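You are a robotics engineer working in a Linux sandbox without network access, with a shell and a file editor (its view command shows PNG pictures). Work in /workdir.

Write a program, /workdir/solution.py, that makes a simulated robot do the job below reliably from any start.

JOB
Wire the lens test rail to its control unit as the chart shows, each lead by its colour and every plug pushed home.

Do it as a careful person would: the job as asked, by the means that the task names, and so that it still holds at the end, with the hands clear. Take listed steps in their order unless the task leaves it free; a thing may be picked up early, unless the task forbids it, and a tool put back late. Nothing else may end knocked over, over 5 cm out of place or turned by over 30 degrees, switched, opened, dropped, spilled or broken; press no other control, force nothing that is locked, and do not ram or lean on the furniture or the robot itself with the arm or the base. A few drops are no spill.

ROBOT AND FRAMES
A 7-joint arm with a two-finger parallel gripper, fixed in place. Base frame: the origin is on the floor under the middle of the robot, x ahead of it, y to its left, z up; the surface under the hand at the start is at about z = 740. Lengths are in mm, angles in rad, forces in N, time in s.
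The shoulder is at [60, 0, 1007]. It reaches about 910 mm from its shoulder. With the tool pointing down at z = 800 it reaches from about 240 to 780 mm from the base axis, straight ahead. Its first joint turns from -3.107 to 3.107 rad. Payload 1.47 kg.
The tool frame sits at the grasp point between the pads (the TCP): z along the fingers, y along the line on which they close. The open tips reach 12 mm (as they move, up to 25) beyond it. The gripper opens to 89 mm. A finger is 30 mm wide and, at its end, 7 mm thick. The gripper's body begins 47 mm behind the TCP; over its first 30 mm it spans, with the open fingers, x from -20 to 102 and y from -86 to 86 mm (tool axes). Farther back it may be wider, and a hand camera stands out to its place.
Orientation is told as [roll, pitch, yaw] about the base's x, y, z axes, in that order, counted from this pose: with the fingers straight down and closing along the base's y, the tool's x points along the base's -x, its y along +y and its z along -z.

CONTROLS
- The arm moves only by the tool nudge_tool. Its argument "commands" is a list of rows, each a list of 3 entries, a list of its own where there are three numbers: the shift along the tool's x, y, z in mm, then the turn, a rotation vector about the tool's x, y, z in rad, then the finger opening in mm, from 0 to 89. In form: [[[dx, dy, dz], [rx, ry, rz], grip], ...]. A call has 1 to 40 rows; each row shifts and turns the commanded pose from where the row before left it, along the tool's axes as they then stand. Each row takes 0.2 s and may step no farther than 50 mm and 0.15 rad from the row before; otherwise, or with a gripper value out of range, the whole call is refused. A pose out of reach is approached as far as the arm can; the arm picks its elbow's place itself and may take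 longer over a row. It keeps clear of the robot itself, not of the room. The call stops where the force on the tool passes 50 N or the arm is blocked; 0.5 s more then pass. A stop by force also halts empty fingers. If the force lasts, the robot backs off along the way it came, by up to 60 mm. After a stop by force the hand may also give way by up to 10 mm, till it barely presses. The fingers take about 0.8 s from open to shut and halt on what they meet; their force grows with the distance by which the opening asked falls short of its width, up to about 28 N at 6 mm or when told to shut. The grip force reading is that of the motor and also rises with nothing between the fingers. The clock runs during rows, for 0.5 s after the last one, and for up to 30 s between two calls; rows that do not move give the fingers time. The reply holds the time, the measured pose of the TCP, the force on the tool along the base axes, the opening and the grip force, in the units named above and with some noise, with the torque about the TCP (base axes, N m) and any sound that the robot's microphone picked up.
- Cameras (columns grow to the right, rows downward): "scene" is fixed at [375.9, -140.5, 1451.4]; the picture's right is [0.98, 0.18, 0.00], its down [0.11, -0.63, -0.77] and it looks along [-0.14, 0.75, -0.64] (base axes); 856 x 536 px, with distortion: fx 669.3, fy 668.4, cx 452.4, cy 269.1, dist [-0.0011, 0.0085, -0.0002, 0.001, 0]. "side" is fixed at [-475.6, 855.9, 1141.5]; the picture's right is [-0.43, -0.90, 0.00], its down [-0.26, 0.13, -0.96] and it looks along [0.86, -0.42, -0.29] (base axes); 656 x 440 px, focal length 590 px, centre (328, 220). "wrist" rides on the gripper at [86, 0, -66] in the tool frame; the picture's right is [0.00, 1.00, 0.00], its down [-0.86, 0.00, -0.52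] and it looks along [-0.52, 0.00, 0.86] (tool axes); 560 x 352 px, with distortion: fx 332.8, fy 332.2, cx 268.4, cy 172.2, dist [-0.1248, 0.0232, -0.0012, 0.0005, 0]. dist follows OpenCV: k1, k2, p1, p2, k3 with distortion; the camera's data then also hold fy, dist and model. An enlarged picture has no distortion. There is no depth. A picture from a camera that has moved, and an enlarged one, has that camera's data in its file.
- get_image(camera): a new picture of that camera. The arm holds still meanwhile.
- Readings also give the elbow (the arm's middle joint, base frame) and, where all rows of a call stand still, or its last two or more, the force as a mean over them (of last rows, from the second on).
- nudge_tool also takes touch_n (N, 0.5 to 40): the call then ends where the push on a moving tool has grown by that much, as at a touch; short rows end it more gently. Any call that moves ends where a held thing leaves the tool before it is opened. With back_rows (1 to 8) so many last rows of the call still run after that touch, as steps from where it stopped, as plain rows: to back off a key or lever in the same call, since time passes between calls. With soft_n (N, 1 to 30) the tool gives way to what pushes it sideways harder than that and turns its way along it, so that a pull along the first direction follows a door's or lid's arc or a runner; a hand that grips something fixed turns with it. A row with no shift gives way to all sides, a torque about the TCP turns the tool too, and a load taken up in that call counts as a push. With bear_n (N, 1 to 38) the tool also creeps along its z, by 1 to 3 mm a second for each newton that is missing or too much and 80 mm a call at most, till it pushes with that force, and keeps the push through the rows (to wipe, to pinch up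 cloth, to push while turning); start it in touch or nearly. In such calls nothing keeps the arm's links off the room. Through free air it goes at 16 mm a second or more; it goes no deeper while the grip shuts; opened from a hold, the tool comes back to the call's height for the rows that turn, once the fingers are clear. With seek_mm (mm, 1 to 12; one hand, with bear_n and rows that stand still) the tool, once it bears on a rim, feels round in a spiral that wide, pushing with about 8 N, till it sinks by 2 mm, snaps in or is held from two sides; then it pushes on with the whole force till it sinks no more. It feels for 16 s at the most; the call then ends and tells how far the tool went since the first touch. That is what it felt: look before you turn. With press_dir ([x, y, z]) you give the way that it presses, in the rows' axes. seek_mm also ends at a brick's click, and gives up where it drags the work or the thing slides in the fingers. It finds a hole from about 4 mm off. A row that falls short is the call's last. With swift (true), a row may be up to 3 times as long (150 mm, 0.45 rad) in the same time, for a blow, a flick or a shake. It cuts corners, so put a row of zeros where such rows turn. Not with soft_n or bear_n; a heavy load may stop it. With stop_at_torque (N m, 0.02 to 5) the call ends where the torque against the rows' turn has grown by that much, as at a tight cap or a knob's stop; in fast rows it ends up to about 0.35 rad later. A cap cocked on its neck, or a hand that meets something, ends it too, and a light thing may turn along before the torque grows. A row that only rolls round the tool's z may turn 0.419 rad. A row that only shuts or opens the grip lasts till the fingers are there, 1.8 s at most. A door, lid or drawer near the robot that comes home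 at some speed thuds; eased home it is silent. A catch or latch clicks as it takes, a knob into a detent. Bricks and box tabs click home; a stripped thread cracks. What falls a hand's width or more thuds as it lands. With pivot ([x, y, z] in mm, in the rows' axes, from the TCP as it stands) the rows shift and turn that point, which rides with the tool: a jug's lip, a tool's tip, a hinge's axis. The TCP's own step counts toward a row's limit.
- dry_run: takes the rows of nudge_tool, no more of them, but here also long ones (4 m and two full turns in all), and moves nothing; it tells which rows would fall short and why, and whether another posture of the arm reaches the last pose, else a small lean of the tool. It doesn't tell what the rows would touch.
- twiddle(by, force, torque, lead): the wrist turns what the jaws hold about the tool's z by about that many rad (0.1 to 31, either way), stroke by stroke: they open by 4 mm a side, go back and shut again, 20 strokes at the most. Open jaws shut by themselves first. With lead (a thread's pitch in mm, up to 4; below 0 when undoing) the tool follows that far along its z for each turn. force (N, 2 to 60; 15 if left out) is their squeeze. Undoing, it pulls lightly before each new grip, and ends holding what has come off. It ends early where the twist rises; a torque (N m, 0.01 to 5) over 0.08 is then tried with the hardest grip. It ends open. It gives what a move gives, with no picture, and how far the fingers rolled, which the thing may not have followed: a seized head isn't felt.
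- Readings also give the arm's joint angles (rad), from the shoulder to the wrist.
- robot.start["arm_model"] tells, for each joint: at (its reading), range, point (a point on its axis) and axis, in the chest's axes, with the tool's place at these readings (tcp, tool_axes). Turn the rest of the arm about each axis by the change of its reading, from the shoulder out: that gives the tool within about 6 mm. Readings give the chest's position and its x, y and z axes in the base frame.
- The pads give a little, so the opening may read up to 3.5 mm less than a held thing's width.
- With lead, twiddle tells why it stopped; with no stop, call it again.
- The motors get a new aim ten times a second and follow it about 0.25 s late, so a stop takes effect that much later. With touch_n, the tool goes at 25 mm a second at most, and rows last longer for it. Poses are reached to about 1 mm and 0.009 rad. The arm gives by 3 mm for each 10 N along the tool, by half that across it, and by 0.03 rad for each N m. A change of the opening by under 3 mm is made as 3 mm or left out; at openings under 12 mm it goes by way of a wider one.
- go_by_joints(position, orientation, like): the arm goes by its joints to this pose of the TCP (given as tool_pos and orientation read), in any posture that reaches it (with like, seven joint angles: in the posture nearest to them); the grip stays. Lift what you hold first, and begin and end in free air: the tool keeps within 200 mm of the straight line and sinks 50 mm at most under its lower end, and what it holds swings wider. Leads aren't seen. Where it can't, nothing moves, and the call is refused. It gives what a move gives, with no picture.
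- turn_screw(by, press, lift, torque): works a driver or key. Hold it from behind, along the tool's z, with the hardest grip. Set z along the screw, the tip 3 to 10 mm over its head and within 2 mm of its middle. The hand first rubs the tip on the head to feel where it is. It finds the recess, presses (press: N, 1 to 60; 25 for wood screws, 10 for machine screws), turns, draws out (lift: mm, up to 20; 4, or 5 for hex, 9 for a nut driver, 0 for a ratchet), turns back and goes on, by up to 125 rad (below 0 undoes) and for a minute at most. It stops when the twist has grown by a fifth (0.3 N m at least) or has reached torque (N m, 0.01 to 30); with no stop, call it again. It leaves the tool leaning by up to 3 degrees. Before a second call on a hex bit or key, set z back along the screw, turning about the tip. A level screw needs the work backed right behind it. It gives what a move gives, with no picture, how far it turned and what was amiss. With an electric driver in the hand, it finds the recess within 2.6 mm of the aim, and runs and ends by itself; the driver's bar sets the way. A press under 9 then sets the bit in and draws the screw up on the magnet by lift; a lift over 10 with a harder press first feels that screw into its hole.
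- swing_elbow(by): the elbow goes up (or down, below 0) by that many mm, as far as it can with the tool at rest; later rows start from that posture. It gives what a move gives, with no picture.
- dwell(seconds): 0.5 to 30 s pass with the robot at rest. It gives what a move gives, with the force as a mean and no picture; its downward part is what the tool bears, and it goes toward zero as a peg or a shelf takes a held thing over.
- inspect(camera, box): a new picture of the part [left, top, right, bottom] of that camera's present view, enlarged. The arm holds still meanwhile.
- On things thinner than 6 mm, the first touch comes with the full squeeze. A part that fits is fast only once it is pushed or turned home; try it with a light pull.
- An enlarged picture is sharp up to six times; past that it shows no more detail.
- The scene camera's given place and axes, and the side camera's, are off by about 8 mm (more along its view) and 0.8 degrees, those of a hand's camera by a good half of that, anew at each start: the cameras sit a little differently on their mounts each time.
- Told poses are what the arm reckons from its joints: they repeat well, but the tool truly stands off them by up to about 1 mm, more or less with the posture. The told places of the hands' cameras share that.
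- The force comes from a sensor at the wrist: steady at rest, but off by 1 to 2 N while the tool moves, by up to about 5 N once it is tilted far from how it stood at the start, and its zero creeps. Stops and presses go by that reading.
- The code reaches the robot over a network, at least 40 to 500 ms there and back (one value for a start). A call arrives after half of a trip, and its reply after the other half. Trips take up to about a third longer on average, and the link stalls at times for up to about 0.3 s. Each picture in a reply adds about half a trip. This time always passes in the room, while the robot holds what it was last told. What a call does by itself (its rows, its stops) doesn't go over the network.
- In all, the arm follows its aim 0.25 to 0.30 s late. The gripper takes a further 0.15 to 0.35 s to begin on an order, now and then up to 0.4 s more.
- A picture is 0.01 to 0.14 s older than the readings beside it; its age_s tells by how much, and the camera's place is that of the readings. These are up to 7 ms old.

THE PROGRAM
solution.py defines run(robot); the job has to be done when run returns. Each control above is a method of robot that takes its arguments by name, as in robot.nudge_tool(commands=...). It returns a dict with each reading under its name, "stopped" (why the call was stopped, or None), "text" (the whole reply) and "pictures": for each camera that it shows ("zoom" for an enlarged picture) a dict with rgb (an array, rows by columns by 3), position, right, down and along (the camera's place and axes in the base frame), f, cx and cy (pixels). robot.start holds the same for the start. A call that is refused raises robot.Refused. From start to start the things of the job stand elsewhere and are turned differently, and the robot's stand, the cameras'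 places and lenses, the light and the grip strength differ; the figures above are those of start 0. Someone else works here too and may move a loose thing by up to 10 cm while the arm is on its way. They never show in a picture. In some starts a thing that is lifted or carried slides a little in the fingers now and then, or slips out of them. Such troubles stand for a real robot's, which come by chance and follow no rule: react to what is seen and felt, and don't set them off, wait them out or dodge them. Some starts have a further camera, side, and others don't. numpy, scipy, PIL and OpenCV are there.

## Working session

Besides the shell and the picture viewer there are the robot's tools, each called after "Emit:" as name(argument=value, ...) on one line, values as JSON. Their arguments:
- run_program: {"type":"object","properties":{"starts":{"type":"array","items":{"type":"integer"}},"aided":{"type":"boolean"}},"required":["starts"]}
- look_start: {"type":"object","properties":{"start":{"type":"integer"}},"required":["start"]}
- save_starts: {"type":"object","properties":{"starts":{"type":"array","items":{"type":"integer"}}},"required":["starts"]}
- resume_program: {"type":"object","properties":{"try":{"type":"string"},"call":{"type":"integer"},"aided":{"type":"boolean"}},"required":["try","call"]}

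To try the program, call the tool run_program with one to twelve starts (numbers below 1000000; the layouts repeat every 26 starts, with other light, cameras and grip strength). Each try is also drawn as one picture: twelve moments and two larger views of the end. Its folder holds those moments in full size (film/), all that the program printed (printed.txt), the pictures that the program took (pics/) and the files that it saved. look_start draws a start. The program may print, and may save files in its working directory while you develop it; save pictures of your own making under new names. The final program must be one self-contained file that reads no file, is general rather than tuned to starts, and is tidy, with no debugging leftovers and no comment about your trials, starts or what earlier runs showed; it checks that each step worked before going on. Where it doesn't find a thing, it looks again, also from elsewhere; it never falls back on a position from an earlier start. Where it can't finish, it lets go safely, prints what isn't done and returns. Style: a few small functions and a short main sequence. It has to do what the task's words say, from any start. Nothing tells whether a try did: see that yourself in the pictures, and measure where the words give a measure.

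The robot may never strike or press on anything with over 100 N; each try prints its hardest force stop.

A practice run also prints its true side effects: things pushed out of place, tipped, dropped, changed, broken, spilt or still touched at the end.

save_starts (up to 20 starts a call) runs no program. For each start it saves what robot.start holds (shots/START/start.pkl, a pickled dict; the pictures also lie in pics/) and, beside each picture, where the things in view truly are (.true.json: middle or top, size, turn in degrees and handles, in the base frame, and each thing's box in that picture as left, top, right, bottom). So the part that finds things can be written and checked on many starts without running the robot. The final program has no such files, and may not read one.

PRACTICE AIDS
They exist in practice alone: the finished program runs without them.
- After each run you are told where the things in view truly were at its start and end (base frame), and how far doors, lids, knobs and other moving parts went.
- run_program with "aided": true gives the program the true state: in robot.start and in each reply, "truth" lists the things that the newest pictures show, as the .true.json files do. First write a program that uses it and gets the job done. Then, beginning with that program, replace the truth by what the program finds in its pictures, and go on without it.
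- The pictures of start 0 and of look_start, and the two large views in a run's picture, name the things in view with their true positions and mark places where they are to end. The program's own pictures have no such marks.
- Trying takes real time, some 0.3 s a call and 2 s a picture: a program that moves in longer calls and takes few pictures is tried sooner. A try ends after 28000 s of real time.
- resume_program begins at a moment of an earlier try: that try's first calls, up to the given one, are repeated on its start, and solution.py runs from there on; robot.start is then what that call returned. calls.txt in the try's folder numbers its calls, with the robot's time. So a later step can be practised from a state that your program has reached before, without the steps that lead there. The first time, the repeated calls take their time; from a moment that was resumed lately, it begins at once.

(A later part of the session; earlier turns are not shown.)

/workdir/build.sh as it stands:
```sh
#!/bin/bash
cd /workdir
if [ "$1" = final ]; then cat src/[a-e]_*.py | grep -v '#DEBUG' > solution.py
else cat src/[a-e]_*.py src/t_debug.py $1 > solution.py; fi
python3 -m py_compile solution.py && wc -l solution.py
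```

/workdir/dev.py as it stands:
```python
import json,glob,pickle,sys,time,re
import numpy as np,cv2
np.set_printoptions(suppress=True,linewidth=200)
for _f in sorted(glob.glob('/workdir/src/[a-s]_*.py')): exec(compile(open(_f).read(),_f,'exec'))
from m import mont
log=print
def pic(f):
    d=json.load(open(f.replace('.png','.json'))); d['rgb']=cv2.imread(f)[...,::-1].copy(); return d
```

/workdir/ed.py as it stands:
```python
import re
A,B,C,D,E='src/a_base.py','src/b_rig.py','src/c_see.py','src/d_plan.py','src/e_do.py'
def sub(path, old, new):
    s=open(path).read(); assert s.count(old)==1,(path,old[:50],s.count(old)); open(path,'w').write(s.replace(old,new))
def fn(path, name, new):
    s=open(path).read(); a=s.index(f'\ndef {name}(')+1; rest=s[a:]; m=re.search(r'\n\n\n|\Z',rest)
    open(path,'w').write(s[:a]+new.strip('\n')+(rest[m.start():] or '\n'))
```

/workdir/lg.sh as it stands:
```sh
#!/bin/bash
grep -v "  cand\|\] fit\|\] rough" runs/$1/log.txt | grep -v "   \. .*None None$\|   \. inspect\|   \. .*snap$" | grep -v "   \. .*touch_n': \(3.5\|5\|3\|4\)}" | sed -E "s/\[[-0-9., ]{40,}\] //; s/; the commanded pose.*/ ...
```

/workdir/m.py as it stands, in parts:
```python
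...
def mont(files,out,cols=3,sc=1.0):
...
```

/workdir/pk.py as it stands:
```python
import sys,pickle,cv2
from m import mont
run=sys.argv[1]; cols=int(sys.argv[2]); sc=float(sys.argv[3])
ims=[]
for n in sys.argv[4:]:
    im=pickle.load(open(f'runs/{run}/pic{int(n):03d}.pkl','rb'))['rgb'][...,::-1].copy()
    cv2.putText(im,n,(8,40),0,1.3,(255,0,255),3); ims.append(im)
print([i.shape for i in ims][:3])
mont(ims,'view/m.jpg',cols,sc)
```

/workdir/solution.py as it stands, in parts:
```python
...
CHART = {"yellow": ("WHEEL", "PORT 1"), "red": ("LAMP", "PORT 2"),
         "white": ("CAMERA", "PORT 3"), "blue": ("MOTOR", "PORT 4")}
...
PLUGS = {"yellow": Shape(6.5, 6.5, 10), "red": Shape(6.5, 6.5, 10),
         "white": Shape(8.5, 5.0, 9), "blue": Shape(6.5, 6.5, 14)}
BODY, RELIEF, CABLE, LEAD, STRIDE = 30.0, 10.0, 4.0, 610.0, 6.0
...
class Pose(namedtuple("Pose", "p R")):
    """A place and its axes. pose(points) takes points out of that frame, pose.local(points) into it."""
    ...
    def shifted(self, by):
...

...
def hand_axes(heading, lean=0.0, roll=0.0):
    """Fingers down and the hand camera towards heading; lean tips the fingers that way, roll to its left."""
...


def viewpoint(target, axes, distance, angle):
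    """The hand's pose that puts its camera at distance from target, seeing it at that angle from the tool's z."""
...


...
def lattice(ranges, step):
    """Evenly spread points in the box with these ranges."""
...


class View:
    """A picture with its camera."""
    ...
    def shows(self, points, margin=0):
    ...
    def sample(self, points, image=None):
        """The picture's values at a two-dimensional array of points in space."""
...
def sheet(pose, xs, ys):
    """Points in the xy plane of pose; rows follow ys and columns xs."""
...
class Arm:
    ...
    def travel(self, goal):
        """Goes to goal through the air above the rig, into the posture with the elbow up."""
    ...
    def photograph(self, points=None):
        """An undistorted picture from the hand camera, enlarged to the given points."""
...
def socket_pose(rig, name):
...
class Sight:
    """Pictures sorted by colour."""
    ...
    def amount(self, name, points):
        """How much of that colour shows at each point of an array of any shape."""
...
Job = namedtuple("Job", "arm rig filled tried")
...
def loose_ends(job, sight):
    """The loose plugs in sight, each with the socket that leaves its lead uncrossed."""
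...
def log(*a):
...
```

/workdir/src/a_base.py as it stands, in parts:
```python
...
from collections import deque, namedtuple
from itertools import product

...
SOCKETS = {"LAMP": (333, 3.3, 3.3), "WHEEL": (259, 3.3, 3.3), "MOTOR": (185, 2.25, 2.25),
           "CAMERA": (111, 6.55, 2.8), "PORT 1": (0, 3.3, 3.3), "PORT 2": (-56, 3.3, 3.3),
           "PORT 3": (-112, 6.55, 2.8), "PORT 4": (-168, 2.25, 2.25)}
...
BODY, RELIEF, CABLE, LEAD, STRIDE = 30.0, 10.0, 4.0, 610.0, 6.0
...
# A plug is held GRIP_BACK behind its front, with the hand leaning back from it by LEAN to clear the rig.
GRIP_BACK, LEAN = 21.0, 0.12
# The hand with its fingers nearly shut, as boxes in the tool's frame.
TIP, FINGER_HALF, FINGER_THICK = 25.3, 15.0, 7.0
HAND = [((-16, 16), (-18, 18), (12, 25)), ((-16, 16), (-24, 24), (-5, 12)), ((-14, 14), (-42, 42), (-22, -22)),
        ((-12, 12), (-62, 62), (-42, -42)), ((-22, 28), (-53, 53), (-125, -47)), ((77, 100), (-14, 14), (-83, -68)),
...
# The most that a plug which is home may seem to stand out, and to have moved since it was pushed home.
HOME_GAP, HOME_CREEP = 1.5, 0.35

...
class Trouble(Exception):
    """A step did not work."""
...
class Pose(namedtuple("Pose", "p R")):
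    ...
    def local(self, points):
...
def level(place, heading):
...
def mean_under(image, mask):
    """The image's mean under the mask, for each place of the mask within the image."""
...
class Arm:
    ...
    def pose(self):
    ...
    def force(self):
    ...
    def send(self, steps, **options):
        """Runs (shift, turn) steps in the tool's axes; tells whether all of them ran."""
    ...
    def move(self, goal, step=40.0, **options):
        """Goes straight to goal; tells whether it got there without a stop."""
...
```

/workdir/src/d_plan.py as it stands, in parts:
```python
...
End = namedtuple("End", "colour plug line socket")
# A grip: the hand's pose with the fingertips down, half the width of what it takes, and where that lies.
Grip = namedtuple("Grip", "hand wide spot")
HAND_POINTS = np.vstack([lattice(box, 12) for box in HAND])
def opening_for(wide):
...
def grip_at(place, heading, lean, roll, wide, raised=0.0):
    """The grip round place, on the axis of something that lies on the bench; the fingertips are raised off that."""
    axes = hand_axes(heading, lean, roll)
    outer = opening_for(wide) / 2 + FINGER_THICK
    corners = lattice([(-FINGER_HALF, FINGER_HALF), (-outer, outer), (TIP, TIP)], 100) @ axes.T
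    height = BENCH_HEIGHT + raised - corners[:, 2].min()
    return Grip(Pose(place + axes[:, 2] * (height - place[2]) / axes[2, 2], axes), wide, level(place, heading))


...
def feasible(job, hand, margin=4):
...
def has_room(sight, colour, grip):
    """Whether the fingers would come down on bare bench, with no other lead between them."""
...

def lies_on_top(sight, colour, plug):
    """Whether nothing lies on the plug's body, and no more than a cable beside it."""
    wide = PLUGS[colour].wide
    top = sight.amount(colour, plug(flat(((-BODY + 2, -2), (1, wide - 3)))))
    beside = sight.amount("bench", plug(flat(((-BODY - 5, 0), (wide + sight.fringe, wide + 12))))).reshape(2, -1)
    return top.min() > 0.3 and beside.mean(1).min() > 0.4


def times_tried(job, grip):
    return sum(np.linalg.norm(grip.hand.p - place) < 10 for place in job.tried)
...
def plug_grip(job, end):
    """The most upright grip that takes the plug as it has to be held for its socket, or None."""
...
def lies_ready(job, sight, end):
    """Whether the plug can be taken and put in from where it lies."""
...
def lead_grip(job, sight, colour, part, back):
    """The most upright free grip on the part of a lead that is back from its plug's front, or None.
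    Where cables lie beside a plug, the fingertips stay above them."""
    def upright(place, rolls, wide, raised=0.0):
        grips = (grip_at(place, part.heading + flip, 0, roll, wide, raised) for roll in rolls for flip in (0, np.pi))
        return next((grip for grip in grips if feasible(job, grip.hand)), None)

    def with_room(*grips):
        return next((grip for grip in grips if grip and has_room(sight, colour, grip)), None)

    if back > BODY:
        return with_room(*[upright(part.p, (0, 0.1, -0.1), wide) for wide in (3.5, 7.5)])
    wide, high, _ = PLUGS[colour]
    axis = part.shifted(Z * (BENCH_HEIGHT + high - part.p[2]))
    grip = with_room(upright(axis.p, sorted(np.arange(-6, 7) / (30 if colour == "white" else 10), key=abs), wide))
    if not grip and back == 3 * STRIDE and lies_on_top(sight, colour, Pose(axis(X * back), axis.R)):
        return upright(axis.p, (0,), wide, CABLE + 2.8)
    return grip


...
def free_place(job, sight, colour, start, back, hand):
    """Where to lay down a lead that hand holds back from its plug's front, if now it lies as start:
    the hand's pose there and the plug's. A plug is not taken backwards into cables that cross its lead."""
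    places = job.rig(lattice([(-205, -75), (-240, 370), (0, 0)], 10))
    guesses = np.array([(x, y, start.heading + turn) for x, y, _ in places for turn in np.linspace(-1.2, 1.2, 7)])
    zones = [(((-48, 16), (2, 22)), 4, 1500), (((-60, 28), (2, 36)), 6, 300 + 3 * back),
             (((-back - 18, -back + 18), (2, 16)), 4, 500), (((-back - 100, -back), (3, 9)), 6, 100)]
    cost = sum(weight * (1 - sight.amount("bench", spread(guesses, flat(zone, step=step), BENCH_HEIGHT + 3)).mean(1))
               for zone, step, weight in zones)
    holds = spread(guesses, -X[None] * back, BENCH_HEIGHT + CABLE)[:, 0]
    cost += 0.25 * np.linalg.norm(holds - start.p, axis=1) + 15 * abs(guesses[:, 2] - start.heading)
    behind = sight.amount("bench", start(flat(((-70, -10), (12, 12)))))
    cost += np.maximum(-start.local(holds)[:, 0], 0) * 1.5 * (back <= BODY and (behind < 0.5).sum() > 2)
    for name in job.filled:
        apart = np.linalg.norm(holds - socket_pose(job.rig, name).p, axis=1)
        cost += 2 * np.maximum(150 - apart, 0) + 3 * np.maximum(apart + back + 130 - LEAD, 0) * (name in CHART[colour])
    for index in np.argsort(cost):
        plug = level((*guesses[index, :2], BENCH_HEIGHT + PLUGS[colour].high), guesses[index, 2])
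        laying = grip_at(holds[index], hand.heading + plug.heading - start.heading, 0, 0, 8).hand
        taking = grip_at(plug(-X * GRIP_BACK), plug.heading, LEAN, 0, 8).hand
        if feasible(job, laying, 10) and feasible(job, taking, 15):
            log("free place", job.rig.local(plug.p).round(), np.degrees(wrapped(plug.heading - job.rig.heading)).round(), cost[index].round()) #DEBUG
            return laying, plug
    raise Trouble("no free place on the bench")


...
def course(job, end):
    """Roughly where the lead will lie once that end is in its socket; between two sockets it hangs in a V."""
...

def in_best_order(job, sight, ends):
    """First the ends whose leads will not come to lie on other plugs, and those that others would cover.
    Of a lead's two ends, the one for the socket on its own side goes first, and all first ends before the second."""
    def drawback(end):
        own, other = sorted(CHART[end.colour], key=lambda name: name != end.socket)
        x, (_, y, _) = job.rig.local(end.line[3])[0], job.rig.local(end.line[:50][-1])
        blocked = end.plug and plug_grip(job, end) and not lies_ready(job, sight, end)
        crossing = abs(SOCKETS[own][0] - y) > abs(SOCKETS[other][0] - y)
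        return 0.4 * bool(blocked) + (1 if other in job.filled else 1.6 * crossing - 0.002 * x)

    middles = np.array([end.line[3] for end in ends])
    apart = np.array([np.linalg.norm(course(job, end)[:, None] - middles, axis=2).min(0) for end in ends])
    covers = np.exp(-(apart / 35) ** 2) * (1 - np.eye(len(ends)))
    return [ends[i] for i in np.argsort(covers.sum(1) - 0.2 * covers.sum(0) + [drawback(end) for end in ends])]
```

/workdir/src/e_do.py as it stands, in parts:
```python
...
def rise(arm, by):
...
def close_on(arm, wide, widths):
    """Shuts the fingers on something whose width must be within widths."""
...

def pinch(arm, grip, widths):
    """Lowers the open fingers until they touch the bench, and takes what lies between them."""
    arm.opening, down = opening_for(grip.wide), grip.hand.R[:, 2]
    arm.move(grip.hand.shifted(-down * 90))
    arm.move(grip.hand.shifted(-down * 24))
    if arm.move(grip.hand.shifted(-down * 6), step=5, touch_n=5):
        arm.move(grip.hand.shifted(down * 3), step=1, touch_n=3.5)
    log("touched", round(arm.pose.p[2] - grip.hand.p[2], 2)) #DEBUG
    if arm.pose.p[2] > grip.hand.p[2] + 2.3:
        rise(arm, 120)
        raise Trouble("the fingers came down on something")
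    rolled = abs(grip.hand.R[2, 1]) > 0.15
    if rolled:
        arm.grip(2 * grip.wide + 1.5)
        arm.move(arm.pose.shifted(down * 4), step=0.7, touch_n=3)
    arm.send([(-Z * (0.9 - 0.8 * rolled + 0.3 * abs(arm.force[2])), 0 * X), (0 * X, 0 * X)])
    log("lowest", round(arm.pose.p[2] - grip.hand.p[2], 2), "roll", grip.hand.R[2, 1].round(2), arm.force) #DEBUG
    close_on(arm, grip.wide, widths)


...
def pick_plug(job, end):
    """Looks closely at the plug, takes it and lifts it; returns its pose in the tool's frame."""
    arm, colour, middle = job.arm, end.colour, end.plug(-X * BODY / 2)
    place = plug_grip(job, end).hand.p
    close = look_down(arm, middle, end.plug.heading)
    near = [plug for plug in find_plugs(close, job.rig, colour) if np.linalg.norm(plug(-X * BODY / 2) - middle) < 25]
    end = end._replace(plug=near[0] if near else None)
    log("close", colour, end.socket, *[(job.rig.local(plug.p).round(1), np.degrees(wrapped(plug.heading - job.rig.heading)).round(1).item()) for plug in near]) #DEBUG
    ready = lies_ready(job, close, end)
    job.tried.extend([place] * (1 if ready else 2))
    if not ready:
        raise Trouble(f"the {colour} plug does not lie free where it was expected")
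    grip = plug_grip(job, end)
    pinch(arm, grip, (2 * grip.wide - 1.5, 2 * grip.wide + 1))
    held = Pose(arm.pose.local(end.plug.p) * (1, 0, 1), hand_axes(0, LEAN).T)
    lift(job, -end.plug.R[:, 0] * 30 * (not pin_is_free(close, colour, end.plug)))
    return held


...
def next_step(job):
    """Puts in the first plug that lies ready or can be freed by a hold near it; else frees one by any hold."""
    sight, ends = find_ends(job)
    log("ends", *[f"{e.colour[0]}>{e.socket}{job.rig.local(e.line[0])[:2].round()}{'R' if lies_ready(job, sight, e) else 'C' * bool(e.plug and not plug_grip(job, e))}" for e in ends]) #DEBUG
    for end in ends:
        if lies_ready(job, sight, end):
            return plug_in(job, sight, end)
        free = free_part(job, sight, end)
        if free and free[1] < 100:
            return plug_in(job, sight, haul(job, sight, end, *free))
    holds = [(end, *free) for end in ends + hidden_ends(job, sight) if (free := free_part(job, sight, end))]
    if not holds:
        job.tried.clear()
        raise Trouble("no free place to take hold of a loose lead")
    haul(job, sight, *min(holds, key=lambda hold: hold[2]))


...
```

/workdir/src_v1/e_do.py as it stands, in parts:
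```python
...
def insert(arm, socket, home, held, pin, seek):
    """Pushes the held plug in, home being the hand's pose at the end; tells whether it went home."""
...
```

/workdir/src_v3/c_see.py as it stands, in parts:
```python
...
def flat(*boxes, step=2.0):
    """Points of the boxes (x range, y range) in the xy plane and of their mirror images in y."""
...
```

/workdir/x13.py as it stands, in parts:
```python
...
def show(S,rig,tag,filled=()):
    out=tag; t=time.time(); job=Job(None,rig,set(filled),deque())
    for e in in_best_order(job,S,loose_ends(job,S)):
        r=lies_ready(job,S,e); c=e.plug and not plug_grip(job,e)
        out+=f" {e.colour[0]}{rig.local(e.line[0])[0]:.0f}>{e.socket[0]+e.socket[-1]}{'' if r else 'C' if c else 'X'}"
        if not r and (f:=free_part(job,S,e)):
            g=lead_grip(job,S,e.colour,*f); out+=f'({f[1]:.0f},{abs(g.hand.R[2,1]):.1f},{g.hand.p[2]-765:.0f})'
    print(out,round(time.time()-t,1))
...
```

```bash
cd /workdir && ./lg.sh 022_start58 150 | grep -v "touched\|lowest\|push\|gap\|bear_n\|go_by" | tail -62; python3 sv.py 022_start58
```

```text
92 width 12.8
95 in hand blue [-0.9 -0,0.6] 1.1 0.77 12.8
111 ends y>PORT 1[-44,23]C r>PORT 2[-102,102]R w>CAMERA[-215,67]R b>PORT 4[-219,180]R y>WHEEL[-94,27]R
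111 haul yellow 18.0 [-47,5,2]
114 free place [-135,50,6] 81.0 24.0
122 width 12.8
128 free place [-135,20,6] 0.0 15.0
131 close yellow PORT 1 (array([-137.1, 51.2, 6.5]), 83.7)
137 width 12.8
140 in hand yellow [0.2 0,1.9] -2.6 0.65 13.2
156 ends w>CAMERA[-215,67]R r>PORT 2[-102,102]R y>WHEEL[-90,28]R b>PORT 4[-219,181]R
156 free place [-145,110,5] 0.0 12.0
159 close white CAMERA (array([-214.5, 68,, 5,]), 100.5)
165 width 16.8
168 in hand white [-0.8 -0,0.4] -1.9 0.6 17.2
184 ends b>PORT 4[-219,180]R y>WHEEL[-90,28]R r>PORT 2[-102,102]
184 free place [-75,-240,6] 69.0 88.0
187 close blue PORT 4 (array([-218.5, 179.6, 6.5]), -118.8)
193 width 12.8
196 in hand blue [-0.5 0,-0.4] -0.0 0.8 12.8
212 ends y>WHEEL[-90,28]R r>PORT 2[-95,98]C
212 free place [-115,370,6] 0.0 57.0
215 close yellow WHEEL (array([-90.3, 28.2, 6.5]), 74.8)
221 width 12.8
224 in hand yellow [-0.4 0,0.2] -1.9 0.81 12.8
240 ends r>PORT 2[-94,98]
240 haul red 48.0 [-81,143,2]
243 free place [-155,330,6] -106.0 62.0
249 width 6.8
251 'touch_n': 7.0} [463.5, 504.5, 836.2] [1.3, -2.3, -0.6] 6.8 stopped in row 12: touch
254 free place [-135,-120,6] -46.0 127.0
257 close red PORT 2
257 TROUBLE the red plug does not lie free where it was expected
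261 ends r>PORT 2[-132,257]
261 haul red 84.0 [-99,313,2]
264 TROUBLE the red lead does not lie free where it was seen
268 ends r>PORT 2[-132,257]
268 haul red 18.0 [-134,274,2]
271 free place [-185,280,6] -82.0 61.0
277 width 12.4
283 free place [-125,-30,6] -23.0 73.0
286 close red PORT 2 (array([-178.3, 266.4, 6.5]), -97.9)
286 TROUBLE the red plug does not lie free where it was expected
290 ends r>PORT 2[-179,268]
290 haul red 18.0 [-176,285,2]
293 free place [-205,260,6] -75.0 93.0
299 width 12.4
305 free place [-115,-50,6] -23.0 68.0
308 close red PORT 2 (array([-190.8, 243.8, 6.5]), -83.6)
308 TROUBLE the red plug does not lie free where it was expected
312 ends r>PORT 2[-191,245]
312 haul red 18.0 [-193,263,2]
315 free place [-175,-20,6] -61.0 86.0
321 width 12.8
328 free place [-125,-30,6] -23.0 63.0
331 close red PORT 2
331 TROUBLE the red plug does not lie free where it was expected
335 ends r>PORT 2[-159,19]
335 haul red 18.0 [-171,32,2]
338 free place [-175,-20,6] -46.0 46.0
344 width 0.0
346 TROUBLE the fingers did not take what they should
```

View /workdir/view/m.jpg

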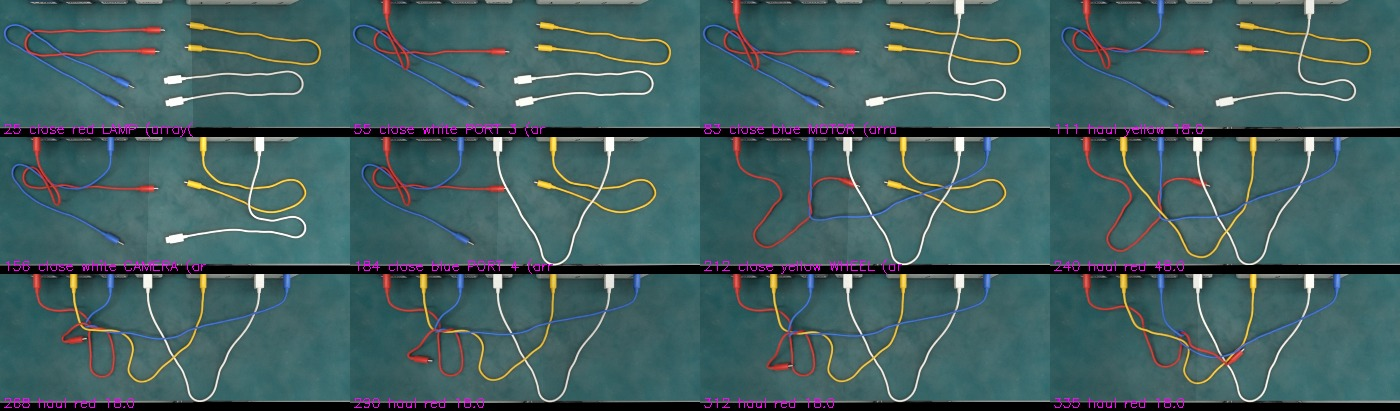

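```bash
cd /workdir && ./lg.sh 022_start59 140 | grep -v "touched\|lowest\|bear_n\|go_by\|free place" | awk '$1>=190' | grep -v "push \(7\|1.5\)" | tail -95 | cut -c1-110; python3 sv.py 022_start59
```

```text
191 TROUBLE the fingers came down on something
195 ends b>PORT 4[-195,83] w>CAMERA[-207,64] y>PORT 1[-14,-99]C
195 haul blue 60.0 [-234,128,2]
204 width 3.2
215 close blue PORT 4 (array([-145.9, 29,, 6.5]), -73.1)
215 TROUBLE the blue plug does not lie free where it was expected
219 ends b>PORT 4[-146,30] y>PORT 1[-19,-109]C w>CAMERA[-207,64]
219 haul blue 48.0 [-161,75,2]
228 width 6.8
238 close blue PORT 4 (array([-153.3, -51.5, 6.5]), -76.4)
244 width 12.8
247 in hand blue [0.8 -0,0.3] 3.2 0.8 12.8
252 push 12 [-4.8 -0.3 1.1] [-11.9 -0.3 2.6] 
253 push 16 [-4.3 -0.2 1,] [-14.1 -0.4 -0.2] 
254 push 20 [-3.7 -0.2 0.6] [-19.7 1.3 1.4] 
255 push 20 [1.6 -0.2 -0.4] [-19,-0.6 -1,] snap
261 gap PORT 4 [-28.8 -10.1]
265 ends y>PORT 1[-6,-125]C w>CAMERA[-190,60]
265 haul white 66.0 [-218,0,2]
274 width 3.6
285 close white CAMERA (array([-192.2, 168.7, 5,]), 64.2)
291 width 16.8
294 in hand white [1,0,0.8] 1.7 0.68 17.2
299 push 12 [-3.3 -0.4 1.1] [-12.2 0,1.1] 
300 push 16 [-2.7 -0.2 0.9] [-16,-0.8 0.4] 
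301 push 20 [1.5 -0.5 0.8] [-21.3 -1.2 0.7] snap
307 gap CAMERA [-29,-10.1]
311 ends y>PORT 1[-7,-127]C
311 haul yellow 144.0 [-110,2,2]
320 width 2.8
332 ends y>PORT 1[-84,-105]
332 haul yellow 18.0 [-91,-88,2]
335 TROUBLE the yellow lead does not lie free where it was seen
339 ends y>PORT 1[-84,-105]
339 haul yellow 48.0 [-104,-61,2]
348 width 7.2
358 close yellow PORT 1
358 TROUBLE the yellow plug does not lie free where it was expected
362 ends y>PORT 1[-253,-184]R
365 close yellow PORT 1 (array([-251.3, -181.9, 6.5]), -126.1)
371 width 12.8
374 in hand yellow [-0.5 -0,0.8] 13.0 0.76 12.8
379 push 12 [-4.1 -0.2 2.1] [-11.7 0,1.9] 
380 push 16 [-3.5 -0.2 2.1] [-16.6 -0.2 1.6] 
381 push 20 [-3.4 -0.1 2.3] [-19.9 -0.6 0.6] 
382 push 20 [0.9 -0.4 1.5] [-19.8 0.1 -1.3] snap
388 gap PORT 1 [-29.2 -10.1]
391 gap WHEEL [-29.1 -10.1]
394 gap PORT 1 [-29.1 -10.1]
397 gap LAMP [-31.5 -10.1]
400 width 12.8
402 push 12 [-2.4 -0.1 0.1] [-11.3 -2.1 0.7] 
403 push 16 [-2.4 -0.1 0.2] [-15.6 -2.3 0.8] 
409 gap LAMP [-32.1 -10.1]
412 gap PORT 2 [-28.8 -10.1]
415 gap CAMERA [-29.1 -10.1]
418 gap PORT 3 [-28.8 -10.1]
421 gap MOTOR [-28.9 -10.1]
424 gap PORT 4 [-28.9 -10.1]
427 gap WHEEL [-29.4 -10.1]
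430 gap PORT 1 [-29.3 -10.1]
433 gap LAMP [-32.1 -10.1]
436 width 12.8
438 push 12 [-3.1 0.2 -0,] [-9.5 -1.3 0.7] 
439 push 16 [-3,0.3 -0.1] [-16.9 -3.3 1.9] 
440 push 20 [-2.7 0.3 -0.3] [-21.1 -1.5 0.2] 
441 push 20 [-1.2 0.4 -0.2] [-17.7 1.6 -1.7] 
442 push 22 [2.1 0.4 -0.8] [-22.2 -2.1 1.3] 
443 push 25 [5.6 0.6 -1,] [-23.3 0.4 -1,] 
449 gap LAMP [-29,-10.1]
452 gap PORT 2 [-28.8 -10.1]
455 gap CAMERA [-28.9 -10.1]
458 gap PORT 3 [-29.1 -10.1]
461 gap MOTOR [-29,-10.1]
464 gap PORT 4 [-28.8 -10.1]
467 gap WHEEL [-29.3 -10.1]
470 gap PORT 1 [-29.3 -10.1]
473 gap LAMP [-29,-10.1]
476 gap PORT 2 [-28.9 -10.1]
479 gap CAMERA [-28.9 -10.1]
482 gap PORT 3 [-29.3 -10.1]
485 gap MOTOR [-29,-10.1]
488 gap PORT 4 [-28.7 -10.1]
```

View /workdir/view/m.jpg

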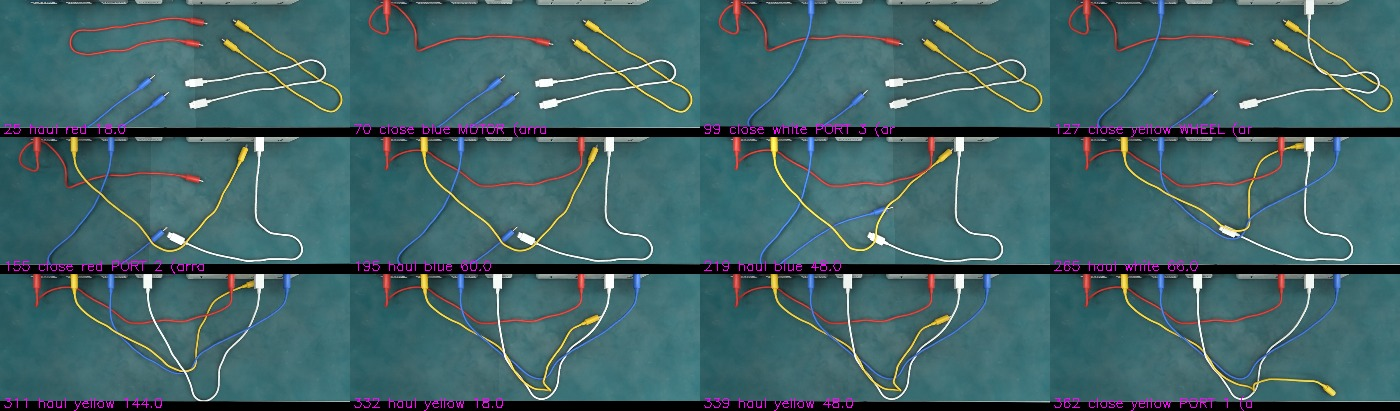

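```bash
cd /workdir && ./lg.sh 022_start59 170 | grep -v "touched\|lowest\|bear_n\|go_by\|push\|width\|gap" | awk '$1<=191'; python3 pk.py 022_start59 4 0.6 397 409 433 449
```

```text
25 ends r>LAMP[-40,-7]C b>MOTOR[-162,110]R w>PORT 3[-172,25]R y>WHEEL[-80,-53]R y>PORT 1[-38,-78]R w>CAMERA[-220,15]R r>PORT 2[-87,2]R b>PORT 4[-199,80]R
25 haul red 18.0 [-37,11,2]
28 free place [-135,60,6] -101.0 33.0
42 free place [-95,330,6] 0.0 2.0
45 close red LAMP (array([-144,, 61,, 6.5]), -143.0)
54 in hand red [1.5 0,0.9] -2.4 0.81 12.8
70 ends b>MOTOR[-163,110]R w>PORT 3[-172,25]R y>PORT 1[-39,-78]R y>WHEEL[-80,-53]R w>CAMERA[-221,15]R r>PORT 2[-85,2]R b>PORT 4[-200,80]R
70 free place [-115,190,6] 0.0 10.0
73 close blue MOTOR (array([-161.7, 110.2, 6.5]), -49.9)
82 in hand blue [1.3 -0,1.2] 0.6 0.8 12.8
99 ends w>PORT 3[-172,25]R y>PORT 1[-38,-78]R y>WHEEL[-80,-53]R b>PORT 4[-196,82]R w>CAMERA[-220,15]R r>PORT 2[-84,2]R
99 free place [-105,-20,5] 46.0 50.0
102 close white PORT 3 (array([-171.3, 24.9, 5,]), 95.7)
111 in hand white [1.5 0,1.9] -2.3 0.71 17.2
127 ends y>WHEEL[-80,-53]R y>PORT 1[-39,-78]C b>PORT 4[-197,83]R w>CAMERA[-220,15]R r>PORT 2[-85,3]R
127 free place [-105,120,6] 0.0 51.0
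130 close yellow WHEEL (array([-79.4, -53.4, 6.5]), 57.8)
139 in hand yellow [0.2 0,0.2] -1.4 0.79 12.8
155 ends r>PORT 2[-85,3]R b>PORT 4[-195,83] w>CAMERA[-207,64] y>PORT 1[-13,-99]C
155 free place [-105,-20,6] -46.0 48.0
158 close red PORT 2 (array([-84.1, 2.4, 6.5]), -104.4)
167 in hand red [0.1 0,-0.6] -1.3 0.8 12.8
183 ends b>PORT 4[-195,83] w>CAMERA[-207,64] y>PORT 1[-13,-99]C
183 haul blue 18.0 [-207,96,2]
186 free place [-135,90,6] -48.0 26.0
191 TROUBLE the fingers came down on something
[(350, 560, 3), (350, 560, 3), (350, 560, 3)]
```

View /workdir/view/m.jpg

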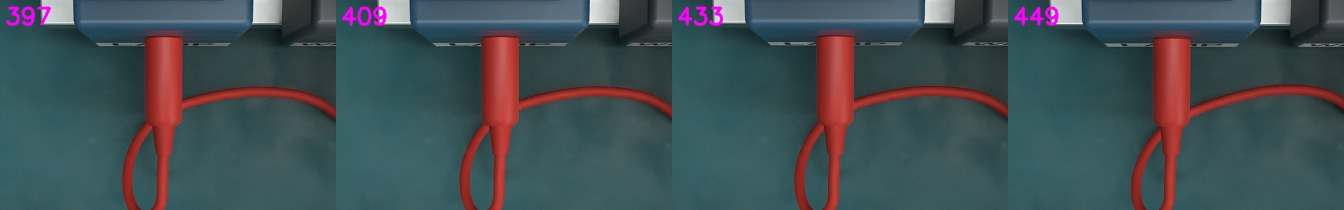

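```bash
cd /workdir && ./lg.sh 022_start57 150 | grep -B22 -A3 TROUBLE | cut -c1-150; ./lg.sh 022_start52 120 | grep -B7 -A3 TROUBLE | grep -v "touched\|lowest\|push"; grep "gap PORT 2" runs/022_start53/log.txt; cat runs/02[12]*/log.txt | grep "\] touched" | awk '{printf "%s ", $4}' | tr ' ' '\n' | sort -n | awk '{a[NR]=$1} END{for(i=1;i<=NR;i+=4) printf "%s ",a[i]; print a[NR]}'
```

```text
25 ends r>LAMP[-64,177]R w>PORT 3[-190,65]R y>PORT 1[-39,6]C b>MOTOR[-173,151]R y>WHEEL[-87,10]R w>CAMERA[-232,40]R r>PORT 2[-111,184]R b>PORT 4[-220,
25 free place [-95,130,6] 0.0 51.0
28 close red LAMP (array([-63.1, 177.1, 6.5]), -82.8)
32 touched -0.63
33 lowest 0.37 roll -0.1 [0.1 0.3 0.1]
34 width 12.9
37 in hand red [-0.5 -0,-1.2] -0.7 0.72 12.9
41 push 7 [-6.1 0.1 -0.2] [-5.6 -2.5 0.7] 
42 push 12 [-4.2 0.2 -0.1] [-12.2 -3.5 1.7] 
43 push 16 [0.4 -0.1 0.1] [-11.2 1.3 -1.3] snap
44 push 1.5 [0.5 0.1 0.1] [-3.2 -1.1 -1.3] snap
49 gap LAMP [-29.2 -10.1]
53 ends w>PORT 3[-189,65]R b>MOTOR[-173,151]R y>PORT 1[-39,6]C y>WHEEL[-86,10]R w>CAMERA[-231,40]R r>PORT 2[-112,184]R b>PORT 4[-220,162]R
53 free place [-95,90,5] 0.0 51.0
56 close white PORT 3 (array([-188.9, 64.8, 5,]), 113.4)
60 touched -0.41
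61 lowest 0.49 roll 0.0 [-0.3 0.6 -0.7]
62 width 17.1
65 in hand white [4.6 0,-0.9] -30.1 0.5 17.1
73 gap PORT 3 None
73 TROUBLE the white plug is not in PORT 3
77 ends b>MOTOR[-173,152]R y>PORT 1[-37,6]C w>CAMERA[-94,93]R y>WHEEL[-86,10]R r>PORT 2[-112,184]R w>CAMERA[-231,43]R b>PORT 4[-220,162]R
77 free place [-95,140,6] 0.0 14.0
80 close blue MOTOR (array([-173.7, 151,, 6.5]), -101.2)
169 gap PORT 1 [-28.7 -10.1]
173 ends y>WHEEL[-96,-56]R b>PORT 4[-194,96]R w>CAMERA[-214,25]R r>PORT 2[-69,79]R
173 free place [-115,80,6] -69.0 63.0
176 close yellow WHEEL (array([-78.6, -30.3, 6.5]), 51.4)
176 TROUBLE the yellow plug does not lie free where it was expected
180 ends y>WHEEL[-78,-32] b>PORT 4[-194,96]R w>CAMERA[-214,25]R r>PORT 2[-70,80]R
180 haul yellow 18.0 [-90,-46,2]
183 free place [-135,20,6] 50.0 23.0
--
280 haul red 6.0 [-72,84,2]
283 free place [-135,-10,6] -42.0 52.0
291 width 12.9
297 free place [-105,-50,6] -46.0 62.0
300 close red PORT 2 (array([-146.5, -13.3, 6.5]), -68.4)
300 TROUBLE the red plug does not lie free where it was expected
304 ends r>PORT 2[-145,-14]
304 haul red 6.0 [-148,-9,2]
307 free place [-195,-100,6] -45.0 38.0
[267 489.5] gap PORT 2 [-30.4 -10.1]
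[279 500.4] gap PORT 2 [-30.4 -10.1]
-3.4 -2.9 -2.5 -1.29 -0.89 -0.73 -0.65 -0.55 -0.51 -0.41 -0.41 -0.31 -0.3 -0.21 -0.21 -0.21 -0.11 -0.11 -0.11 -0.11 -0.01 -0.01 -0.01 0.09 0.09 0.09 0.1 0.19 0.19 0.2 3.8
```

```bash
cd /workdir && python3 - <<'E'
from ed import *
fn(C,"socket_gap",'''def gap_in(sight, socket, colour):
    """How far the rear of the plug's body, where it shows in its whole width, lies behind its place at home."""
    wide, high, _ = PLUGS[colour]
    along, across = np.arange(-BODY - 22, -10, 0.1), np.arange(-wide - 1, wide + 1.1, 0.25)
    seen = sight.amount(colour, sheet(socket.shifted(Z * high / 2), along, across))
    body = cv2.morphologyEx(np.uint8(seen > 0.5), cv2.MORPH_OPEN, np.ones((int(8 * wide - 11), 61))).any(0)
    return 0.6 - BODY - along[body][0] if body.sum() > 100 else None


def socket_gap(arm, rig, colour, name):
    """How far the plug stands out from home in that socket, or None if none is there."""
    socket = socket_pose(rig, name)
    arm.travel(viewpoint(socket(-X * 10), hand_axes(rig.heading, 0.35), 230, 0.3))
    gap = gap_in(Sight(arm.photograph(socket(lattice([(-60, 10), (-40, 40), (0, 0)], 100)))), socket, colour)
    log("gap", name, gap and round(gap, 1)) #DEBUG
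    return gap
''')
E
./build.sh; cat > y2.py <<'E'
import sys,pickle,glob,re,numpy as np
from solution import *
import solution as S
S.log=lambda *a:None
col={n:c for c in CHART for n in CHART[c]}
for run in sorted(glob.glob("runs/019*")+glob.glob("runs/02[1-9]*")):
    try: p,R,err=pickle.load(open(f"{run}/rig.pkl","rb"))
    except Exception: continue
    rig=Pose(p,R); out={}
    for l in open(f"{run}/log.txt"):
        m=re.match(r"\[(\d+) [\d.]+\] gap (PORT \d|\w+)",l)
        if m:
            n=m[2]; v=View(pickle.load(open(f"{run}/pic{int(m[1]):03d}.pkl","rb")),err)
            g=gap_in(Sight(v),socket_pose(rig,n),col[n]); out.setdefault(n,[]).append("N" if g is None else f"{g:.1f}")
    if out: print(run[5:],*[n[0]+n[-1]+":"+",".join(v) for n,v in sorted(out.items())])
E
python3 y2.py; python3 pk.py 022_start53 2 0.6 267 279
```

```text
1113 solution.py
019_start3 CA:0.7 LP:-0.0 MR:0.3 P1:-0.1 P2:-0.0 P3:0.4 P4:-0.2 WL:0.1
019_start4 CA:-0.4 LP:-0.6 MR:N,-0.5 P1:-0.7 P2:-0.9 P3:-0.4 P4:-0.9 WL:-0.6
019_start9 MR:N P4:N,N
021_start10 CA:0.3,0.1 LP:-0.3,-0.4 MR:-0.2,-0.3 P1:-0.1,-0.1 P2:-0.3,-0.3 P3:0.1,0.2 P4:-0.3,-0.4 WL:2.5,-0.4
021_start11 CA:0.3 LP:-0.3 MR:-0.2 P1:1.3 P2:0.3 P3:1.0 P4:0.2 WL:0.2
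021_start4 CA:-0.0 LP:-0.9 MR:-0.5 P1:-0.6 P2:-0.4 P3:-0.1 P4:-0.4 WL:-0.4
021_start9 CA:-0.2 LP:-0.8 MR:-0.4 P1:-0.4 P2:-0.4 P3:0.1 P4:-0.6 WL:-0.5
022_start52 CA:0.2,0.1,-0.0 LP:-0.3,-0.1,-0.3 MR:-0.2,-0.2,-0.2 P1:-0.4,0.4,-0.2,-0.4 P2:0.1,-0.0,0.1 P3:0.2,0.4,0.1 P4:0.1,-0.1,0.1 WL:0.2,-0.1,0.1
022_start53 CA:-0.0,-0.0 LP:-0.0,-0.4 MR:-0.5,-0.3 P1:-0.6,-0.2 P2:0.9,0.9 P3:-0.2,-0.0 P4:-0.3,-0.6 WL:-0.3,-0.0
022_start54 CA:0.2,-0.0 LP:-0.4,-0.5 MR:-0.3,-0.5 P1:-0.4,-0.4 P2:-0.4,-0.8 P3:-0.1,-0.2 P4:-0.5,-0.5 WL:-0.5,-0.5
022_start57 CA:-0.1,-0.0 LP:0.2,-0.1 MR:-0.3,-0.6 P1:-0.2,-0.4 P2:-0.5,-0.4 P3:N,-0.2,-0.1 P4:-0.5,-0.5 WL:-0.5,-0.2
022_start58 CA:0.3 LP:-0.3 MR:0.1 P1:-0.1 P3:0.3 P4:-0.3 WL:-0.4
022_start59 CA:0.1,0.1,-0.0,-0.0 LP:-0.4,0.9,0.6,0.7,-0.1,-0.1 MR:-0.5,-0.3,-0.1,-0.2 P1:0.1,-0.0,0.2,0.2 P2:-0.3,-0.3,-0.3,-0.2 P3:-0.0,-0.1,0.2,0.3 P4:-0.3,-0.2,-0.4,-0.5 WL:-0.4,-0.0,0.3,0.2
[(350, 560, 3), (350, 560, 3)]
```

View /workdir/view/m.jpg

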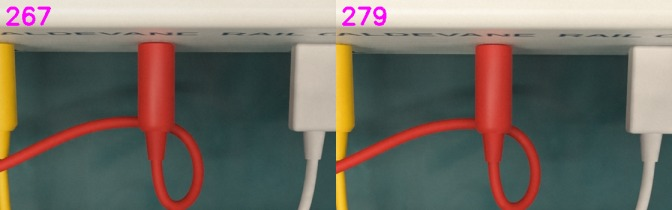

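```bash
cd /workdir && python3 - <<'E'
from ed import *
fn(C,"gap_in",'''def gap_in(sight, socket, colour):
    """How far the rear of the plug's body lies behind its place at home; cables that pass under it do not count."""
    wide, high, _ = PLUGS[colour]
    along, across = np.arange(-BODY - 22, -10, 0.1), np.arange(-wide - 1.5, wide + 1.6, 0.25)
    seen = np.uint8(sight.amount(colour, sheet(socket.shifted(Z * high / 2), along, across)) > 0.5)
    body = cv2.morphologyEx(seen, cv2.MORPH_OPEN, np.ones((int(8 * wide - 11), 61))).any(0)
    alone = body & ~seen[[0, -1]].any(0)
    return max(0.7 - BODY - along[alone][0], -1) if body.sum() > 100 and alone.any() else None
''')
sub(A,"HOME_GAP, HOME_CREEP = 1.5, 0.35","HOME_GAP, HOME_CREEP = 1.5, 0.55")
sub(A,"from itertools import product","from functools import cache\nfrom itertools import product")
sub(A,"GRIP_BACK, LEAN = 21.0, 0.12\n","GRIP_BACK, LEAN = 21.0, 0.12\n# Where cables lie beside a plug, the fingertips stay so high above the bench.\nABOVE = CABLE + 0.3\n")
# grips
sub(D,"""# A grip: the hand's pose with the fingertips down, half the width of what it takes, and where that lies.
Grip = namedtuple("Grip", "hand wide spot")""","""# A grip: the hand's pose, half the width of what it takes, where that lies, and the fingertips' height.
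Grip = namedtuple("Grip", "hand wide spot raised")""")
sub(D,"wide, level(place, heading))","wide, level(place, heading), raised)")
fn(D,"lies_on_top",'''def lies_on_top(sight, colour, plug):
    """Whether nothing lies on the plug's body, and nothing thicker than a cable beside it."""
    wide = PLUGS[colour].wide
    top = sight.amount(colour, plug(flat(((-BODY + 2, -2), (1, wide - 3)), step=1)))
    disc = np.hypot(*np.meshgrid(*[np.arange(-4, 5)] * 2)) < 4.5
    beside = [sight.amount("bench", sheet(plug, np.arange(-45, 5), way * np.arange(wide + 2, wide + 20)))
              for way in (1, -1)]
    return top.min() > 0.4 and min(mean_under(side, disc).min() for side in beside) > 0.12
''')
fn(D,"plug_grip",'''def plug_grip(job, end, raised=0.0):
    """The most upright grip that takes the plug as it has to be held for its socket, or None."""
    place, wide = end.plug(-X * GRIP_BACK), PLUGS[end.colour].wide
    rolls = (0,) if end.colour == "white" or raised else (0, 0.1, -0.1, 0.2, -0.2)
    grips = (grip_at(place, end.plug.heading, LEAN, roll, wide, raised) for roll in rolls)
    return next((grip for grip in grips if feasible(job, grip.hand)), None)
''')
fn(D,"lies_ready",'''def ready_grip(job, sight, end):
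    """The grip with which the plug can be taken and put in from where it lies, or None."""
    grip = end.plug and plug_grip(job, end)
    if grip and not has_room(sight, end.colour, grip):
        grip = lies_on_top(sight, end.colour, end.plug) and plug_grip(job, end, ABOVE)
    return grip if grip and times_tried(job, grip) < 2 else None
''')
sub(D,"return upright(axis.p, (0,), wide, CABLE + 2.8)","return upright(axis.p, (0,), wide, ABOVE)")
sub(D,"""    zones = [(((-48, 16), (2, 22)), 4, 1500), (((-60, 28), (2, 36)), 6, 300 + 3 * back),
             (((-back - 18, -back + 18), (2, 16)), 4, 500), (((-back - 100, -back), (3, 9)), 6, 100)]""",
"""    zones = [(((-42, 14), (2, 10)), 3, 1000), (((-48, 16), (2, 22)), 4, 400), (((-60, 28), (2, 36)), 6, 4 * back),
             (((-back - 18, -back + 18), (2, 16)), 4, 200), (((-back - 100, -back), (3, 9)), 6, 60)]""")
sub(D,"cost += 0.25 * np.linalg.norm(holds - start.p, axis=1) + 15 *","cost += 0.45 * np.linalg.norm(holds - start.p, axis=1) + 20 *")
fn(D,"course",'''def course(rig, end, second):
    """Roughly where the lead will lie once that end is in its socket; between two sockets it hangs in a V."""
    names = CHART[end.colour] if second else [end.socket]
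    corners = [rig((x, SOCKETS[name][0], 0)) for name, xs in zip(names, ((0, -85), (-85, 0))) for x in xs]
    if second:
        depth = np.sqrt((LEAD - 160) ** 2 - np.sum((corners[1] - corners[2]) ** 2)) / 2
        corners.insert(2, (corners[1] + corners[2]) / 2 - rig.R[:, 0] * depth)
    else:
        corners.append(end.line[:36][-1])
    return np.vstack([np.linspace(a, b, 30) for a, b in zip(corners, corners[1:])])
''')
fn(D,"in_best_order",'''def in_best_order(job, sight, ends):
    """The order in which the fewest plugs come to lie under the leads that are wired before them.
    Of a lead's two ends, the one for the socket on the lead's own side had better go first."""
    middles = np.array([end.line[3] for end in ends])

    @cache
    def harm(index, second):
        end = ends[index]
        apart = np.linalg.norm(course(job.rig, end, second)[:, None] - middles, axis=2).min(0)
        blocked = end.plug and plug_grip(job, end) and not ready_grip(job, sight, end)
        return np.exp(-(apart / 28) ** 2) + 0.1 * second + 0.1 * bool(blocked)

    @cache
    def best(left):
        options = []
        for index in left:
            end, rest = ends[index], [other for other in left if other != index]
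            second = all(ends[other].colour != end.colour for other in rest)
            y = job.rig.local(end.line[:50][-1])[1]
            far = not second and end.socket != min(CHART[end.colour], key=lambda name: abs(SOCKETS[name][0] - y))
            cost, order = best(tuple(rest))
            options.append((cost + harm(index, second)[rest].sum() + 1.5 * far, [index, *order]))
        return min(options, default=(0, []))

    return [ends[index] for index in best(tuple(range(len(ends))))[1]]
''')
# handling
fn(E,"pinch",'''def pinch(arm, grip, widths):
    """Lowers the open fingers to the grip's height or until they touch, and takes what lies between them."""
    arm.opening, down = opening_for(grip.wide), grip.hand.R[:, 2]
    arm.move(grip.hand.shifted(-down * 90))
    arm.move(grip.hand.shifted(-down * 24))
    if arm.move(grip.hand.shifted(-down * 6), step=5, touch_n=5):
        arm.move(grip.hand.shifted(down * (1 if grip.raised else 3)), step=1, touch_n=3.5)
    log("touched", round(arm.pose.p[2] - grip.hand.p[2], 2), grip.raised) #DEBUG
    if arm.pose.p[2] > grip.hand.p[2] + (1 if grip.raised else 2.3):
        rise(arm, 120)
        raise Trouble("the fingers came down on something")
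    rolled = abs(grip.hand.R[2, 1]) > 0.15
    if rolled:
        arm.grip(2 * grip.wide + 1.5)
        arm.move(arm.pose.shifted(down * 4), step=0.7, touch_n=3)
    arm.send([(-Z * ((0.1 if rolled or grip.raised else 0.9) + 0.3 * abs(arm.force[2])), 0 * X), (0 * X, 0 * X)])
    log("lowest", round(arm.pose.p[2] - grip.hand.p[2], 2), "roll", grip.hand.R[2, 1].round(2), arm.force) #DEBUG
    close_on(arm, grip.wide, widths)
''')
sub(E,"""    ready = lies_ready(job, close, end)
    job.tried.extend([place] * (1 if ready else 2))
    if not ready:
        raise Trouble(f"the {colour} plug does not lie free where it was expected")
    grip = plug_grip(job, end)
""","""    grip = ready_grip(job, close, end)
    job.tried.extend([place] * (1 if grip else 2))
    if not grip:
        raise Trouble(f"the {colour} plug does not lie free where it was expected")
""")
sub(E,"""{'R' if lies_ready(job, sight, e) else""","""{'RH'[g.raised > 0] if (g := ready_grip(job, sight, e)) else""")
sub(E,"if lies_ready(job, sight, end):","if ready_grip(job, sight, end):")
E
./build.sh; python3 y2.py | cut -c1-200 | tail -7; cat x13.py
```

```text
1132 solution.py
021_start9 CA:-0.1 LP:-0.7 MR:-0.3 P1:-0.3 P2:-0.3 P3:0.2 P4:-0.5 WL:-0.4
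022_start52 CA:0.3,0.2,0.1 LP:-0.2,-0.0,-0.2 MR:-0.1,-0.1,-0.1 P1:-0.3,0.5,-0.1,-0.3 P2:0.2,0.1,0.2 P3:0.3,0.5,0.2 P4:0.2,-0.0,0.2 WL:0.3,-0.0,0.2
022_start53 CA:0.1,0.1 LP:0.1,-0.3 MR:-0.4,-0.2 P1:-0.5,-0.1 P2:-1.0,-1.0 P3:-0.1,0.1 P4:-0.2,-0.5 WL:-0.2,0.1
022_start54 CA:0.3,0.1 LP:-0.3,-0.4 MR:-0.2,-0.4 P1:-0.3,-0.3 P2:-0.3,-0.7 P3:-0.0,-0.1 P4:-0.4,-0.4 WL:-0.4,-0.4
022_start57 CA:-0.0,0.1 LP:0.3,-0.0 MR:-0.2,-0.5 P1:-0.1,-0.3 P2:-0.4,-0.3 P3:N,-0.1,-0.0 P4:-0.4,-0.4 WL:-0.4,-0.1
022_start58 CA:0.4 LP:-0.2 MR:0.2 P1:-0.0 P3:0.4 P4:-0.2 WL:-0.3
022_start59 CA:0.2,0.2,0.1,0.1 LP:-0.3,0.9,0.7,0.8,-0.0,-0.0 MR:-0.4,-0.2,-0.0,-0.1 P1:0.2,0.1,0.3,0.3 P2:-0.2,-0.2,-0.2,-0.1 P3:0.1,-0.0,0.3,0.4 P4:-0.2,-0.1,-0.3,-0.4 WL:-0.3,0.1,0.4,0.3
from dev import *
import dev
dev.log=lambda *a:None
def show(S,rig,tag,filled=()):
    out=tag; t=time.time(); job=Job(None,rig,set(filled),deque())
    for e in in_best_order(job,S,loose_ends(job,S)):
        r=lies_ready(job,S,e); c=e.plug and not plug_grip(job,e)
        out+=f" {e.colour[0]}{rig.local(e.line[0])[0]:.0f}>{e.socket[0]+e.socket[-1]}{'' if r else 'C' if c else 'X'}"
        if not r and (f:=free_part(job,S,e)):
            g=lead_grip(job,S,e.colour,*f); out+=f'({f[1]:.0f},{abs(g.hand.R[2,1]):.1f},{g.hand.p[2]-765:.0f})'
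    print(out,round(time.time()-t,1))
if __name__=='__main__':
  for run in sorted(glob.glob('runs/012_start*/data.pkl')):
    D=pickle.load(open(run,'rb')); rig=Pose(*D['rig']); show(Sight(View(D['ov'],D['err'])),rig,run[14:16])
  for run,n,F in (('019_start3',193,'PORT 3,LAMP,PORT 1,PORT 4,WHEEL,PORT 2'),('019_start3',242,'PORT 3,LAMP,PORT 1,PORT 4,WHEEL,PORT 2,CAMERA'),('019_start11',277,'PORT 3,LAMP,PORT 1,PORT 4,MOTOR,PORT 2'),('019_start4',276,'LAMP,PORT 4,MOTOR,PORT 2,CAMERA')):
    p,R,me=pickle.load(open(f'runs/{run}/rig.pkl','rb'))
    show(Sight(*[View(pickle.load(open(f'runs/{run}/pic{k:03d}.pkl','rb')),me) for k in (n-1,n)]),Pose(p,R),str(n),F.split(','))
```

```bash
cd /workdir && cat > y3.py <<'E'
import sys,pickle,glob,re,time,numpy as np
from solution import *
import solution as S
S.log=lambda *a:None
from m import mont
def states(run):
    p,R,err=pickle.load(open(f"{run}/rig.pkl","rb")); rig=Pose(p,R)
    for l in open(f"{run}/log.txt"):
        m=re.match(r"\[(\d+) [\d.]+\] ends (.*)",l)
        if m:
            n=int(m[1]); names=set(re.findall(r">(PORT \d|[A-Z]+)\[",m[2]))
            sight=Sight(*[View(pickle.load(open(f"{run}/pic{k:03d}.pkl","rb")),err) for k in (n-1,n)])
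            yield n,Job(None,rig,{k:0 for k in SOCKETS if k not in names},deque()),sight
if __name__=="__main__":
  ims=[]
  for run in sys.argv[1:]:
    for n,job,sight in states("runs/"+run):
        t=time.time(); out=f"{run[-2:]} {n}"
        for e in in_best_order(job,sight,loose_ends(job,sight)):
            g=ready_grip(job,sight,e); c=not plug_grip(job,e)
            flag=("H" if g.raised else "") if g else "C" if c else "X"
            out+=f" {e.colour[0]}>{e.socket[0]+e.socket[-1]}{flag}"
            if flag in("H","X"):
                pts=sheet(e.plug,np.arange(-60,30,.6),np.arange(35,-35,-.6))
                v=max(sight.layers,key=lambda l:l[0].shows(pts).mean())[0]
                im=np.uint8(v.sample(pts))[...,::-1].copy(); cv2.putText(im,f"{flag} {run[-2:]} {n}",(2,14),0,.45,(255,0,255),1); ims.append((flag,im))
        if n<30 or "-v" in run: print(out,round(time.time()-t,1))
  mont([i for f,i in sorted(ims,key=lambda a:a[0])],"view/m.jpg",10,1)
E
python3 y3.py 022_start52 022_start53 022_start54 022_start57 022_start58 022_start59 021_start10 021_start11 021_start9
```

```text
52 25 r>LPC b>MR y>P1C w>P3 w>CA b>P4 y>WL r>P2 2.5
53 25 y>P1 r>LP w>P3 r>P2H b>MR b>P4 w>CA y>WL 2.0
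54 25 r>LP y>P1C b>MR y>WL w>P3 r>P2 w>CA b>P4 2.3
57 25 y>P1C r>LP w>P3 b>MR w>CA b>P4 y>WL r>P2 2.3
58 25 r>LP w>P3 y>P1C b>MR r>P2 w>CA b>P4 y>WL 2.2
59 25 b>MR r>LPC y>P1 w>P3 w>CA b>P4 y>WL r>P2 1.9
10 25 b>MRH r>LPC y>P1C y>WL w>P3 w>CA b>P4 r>P2 2.1
11 25 r>LPC w>P3 b>MR y>P1C b>P4 y>WL r>P2 w>CA 2.7
t9 25 r>LP w>P3 b>MR y>P1C w>CA r>P2 b>P4 y>WL 1.9
```

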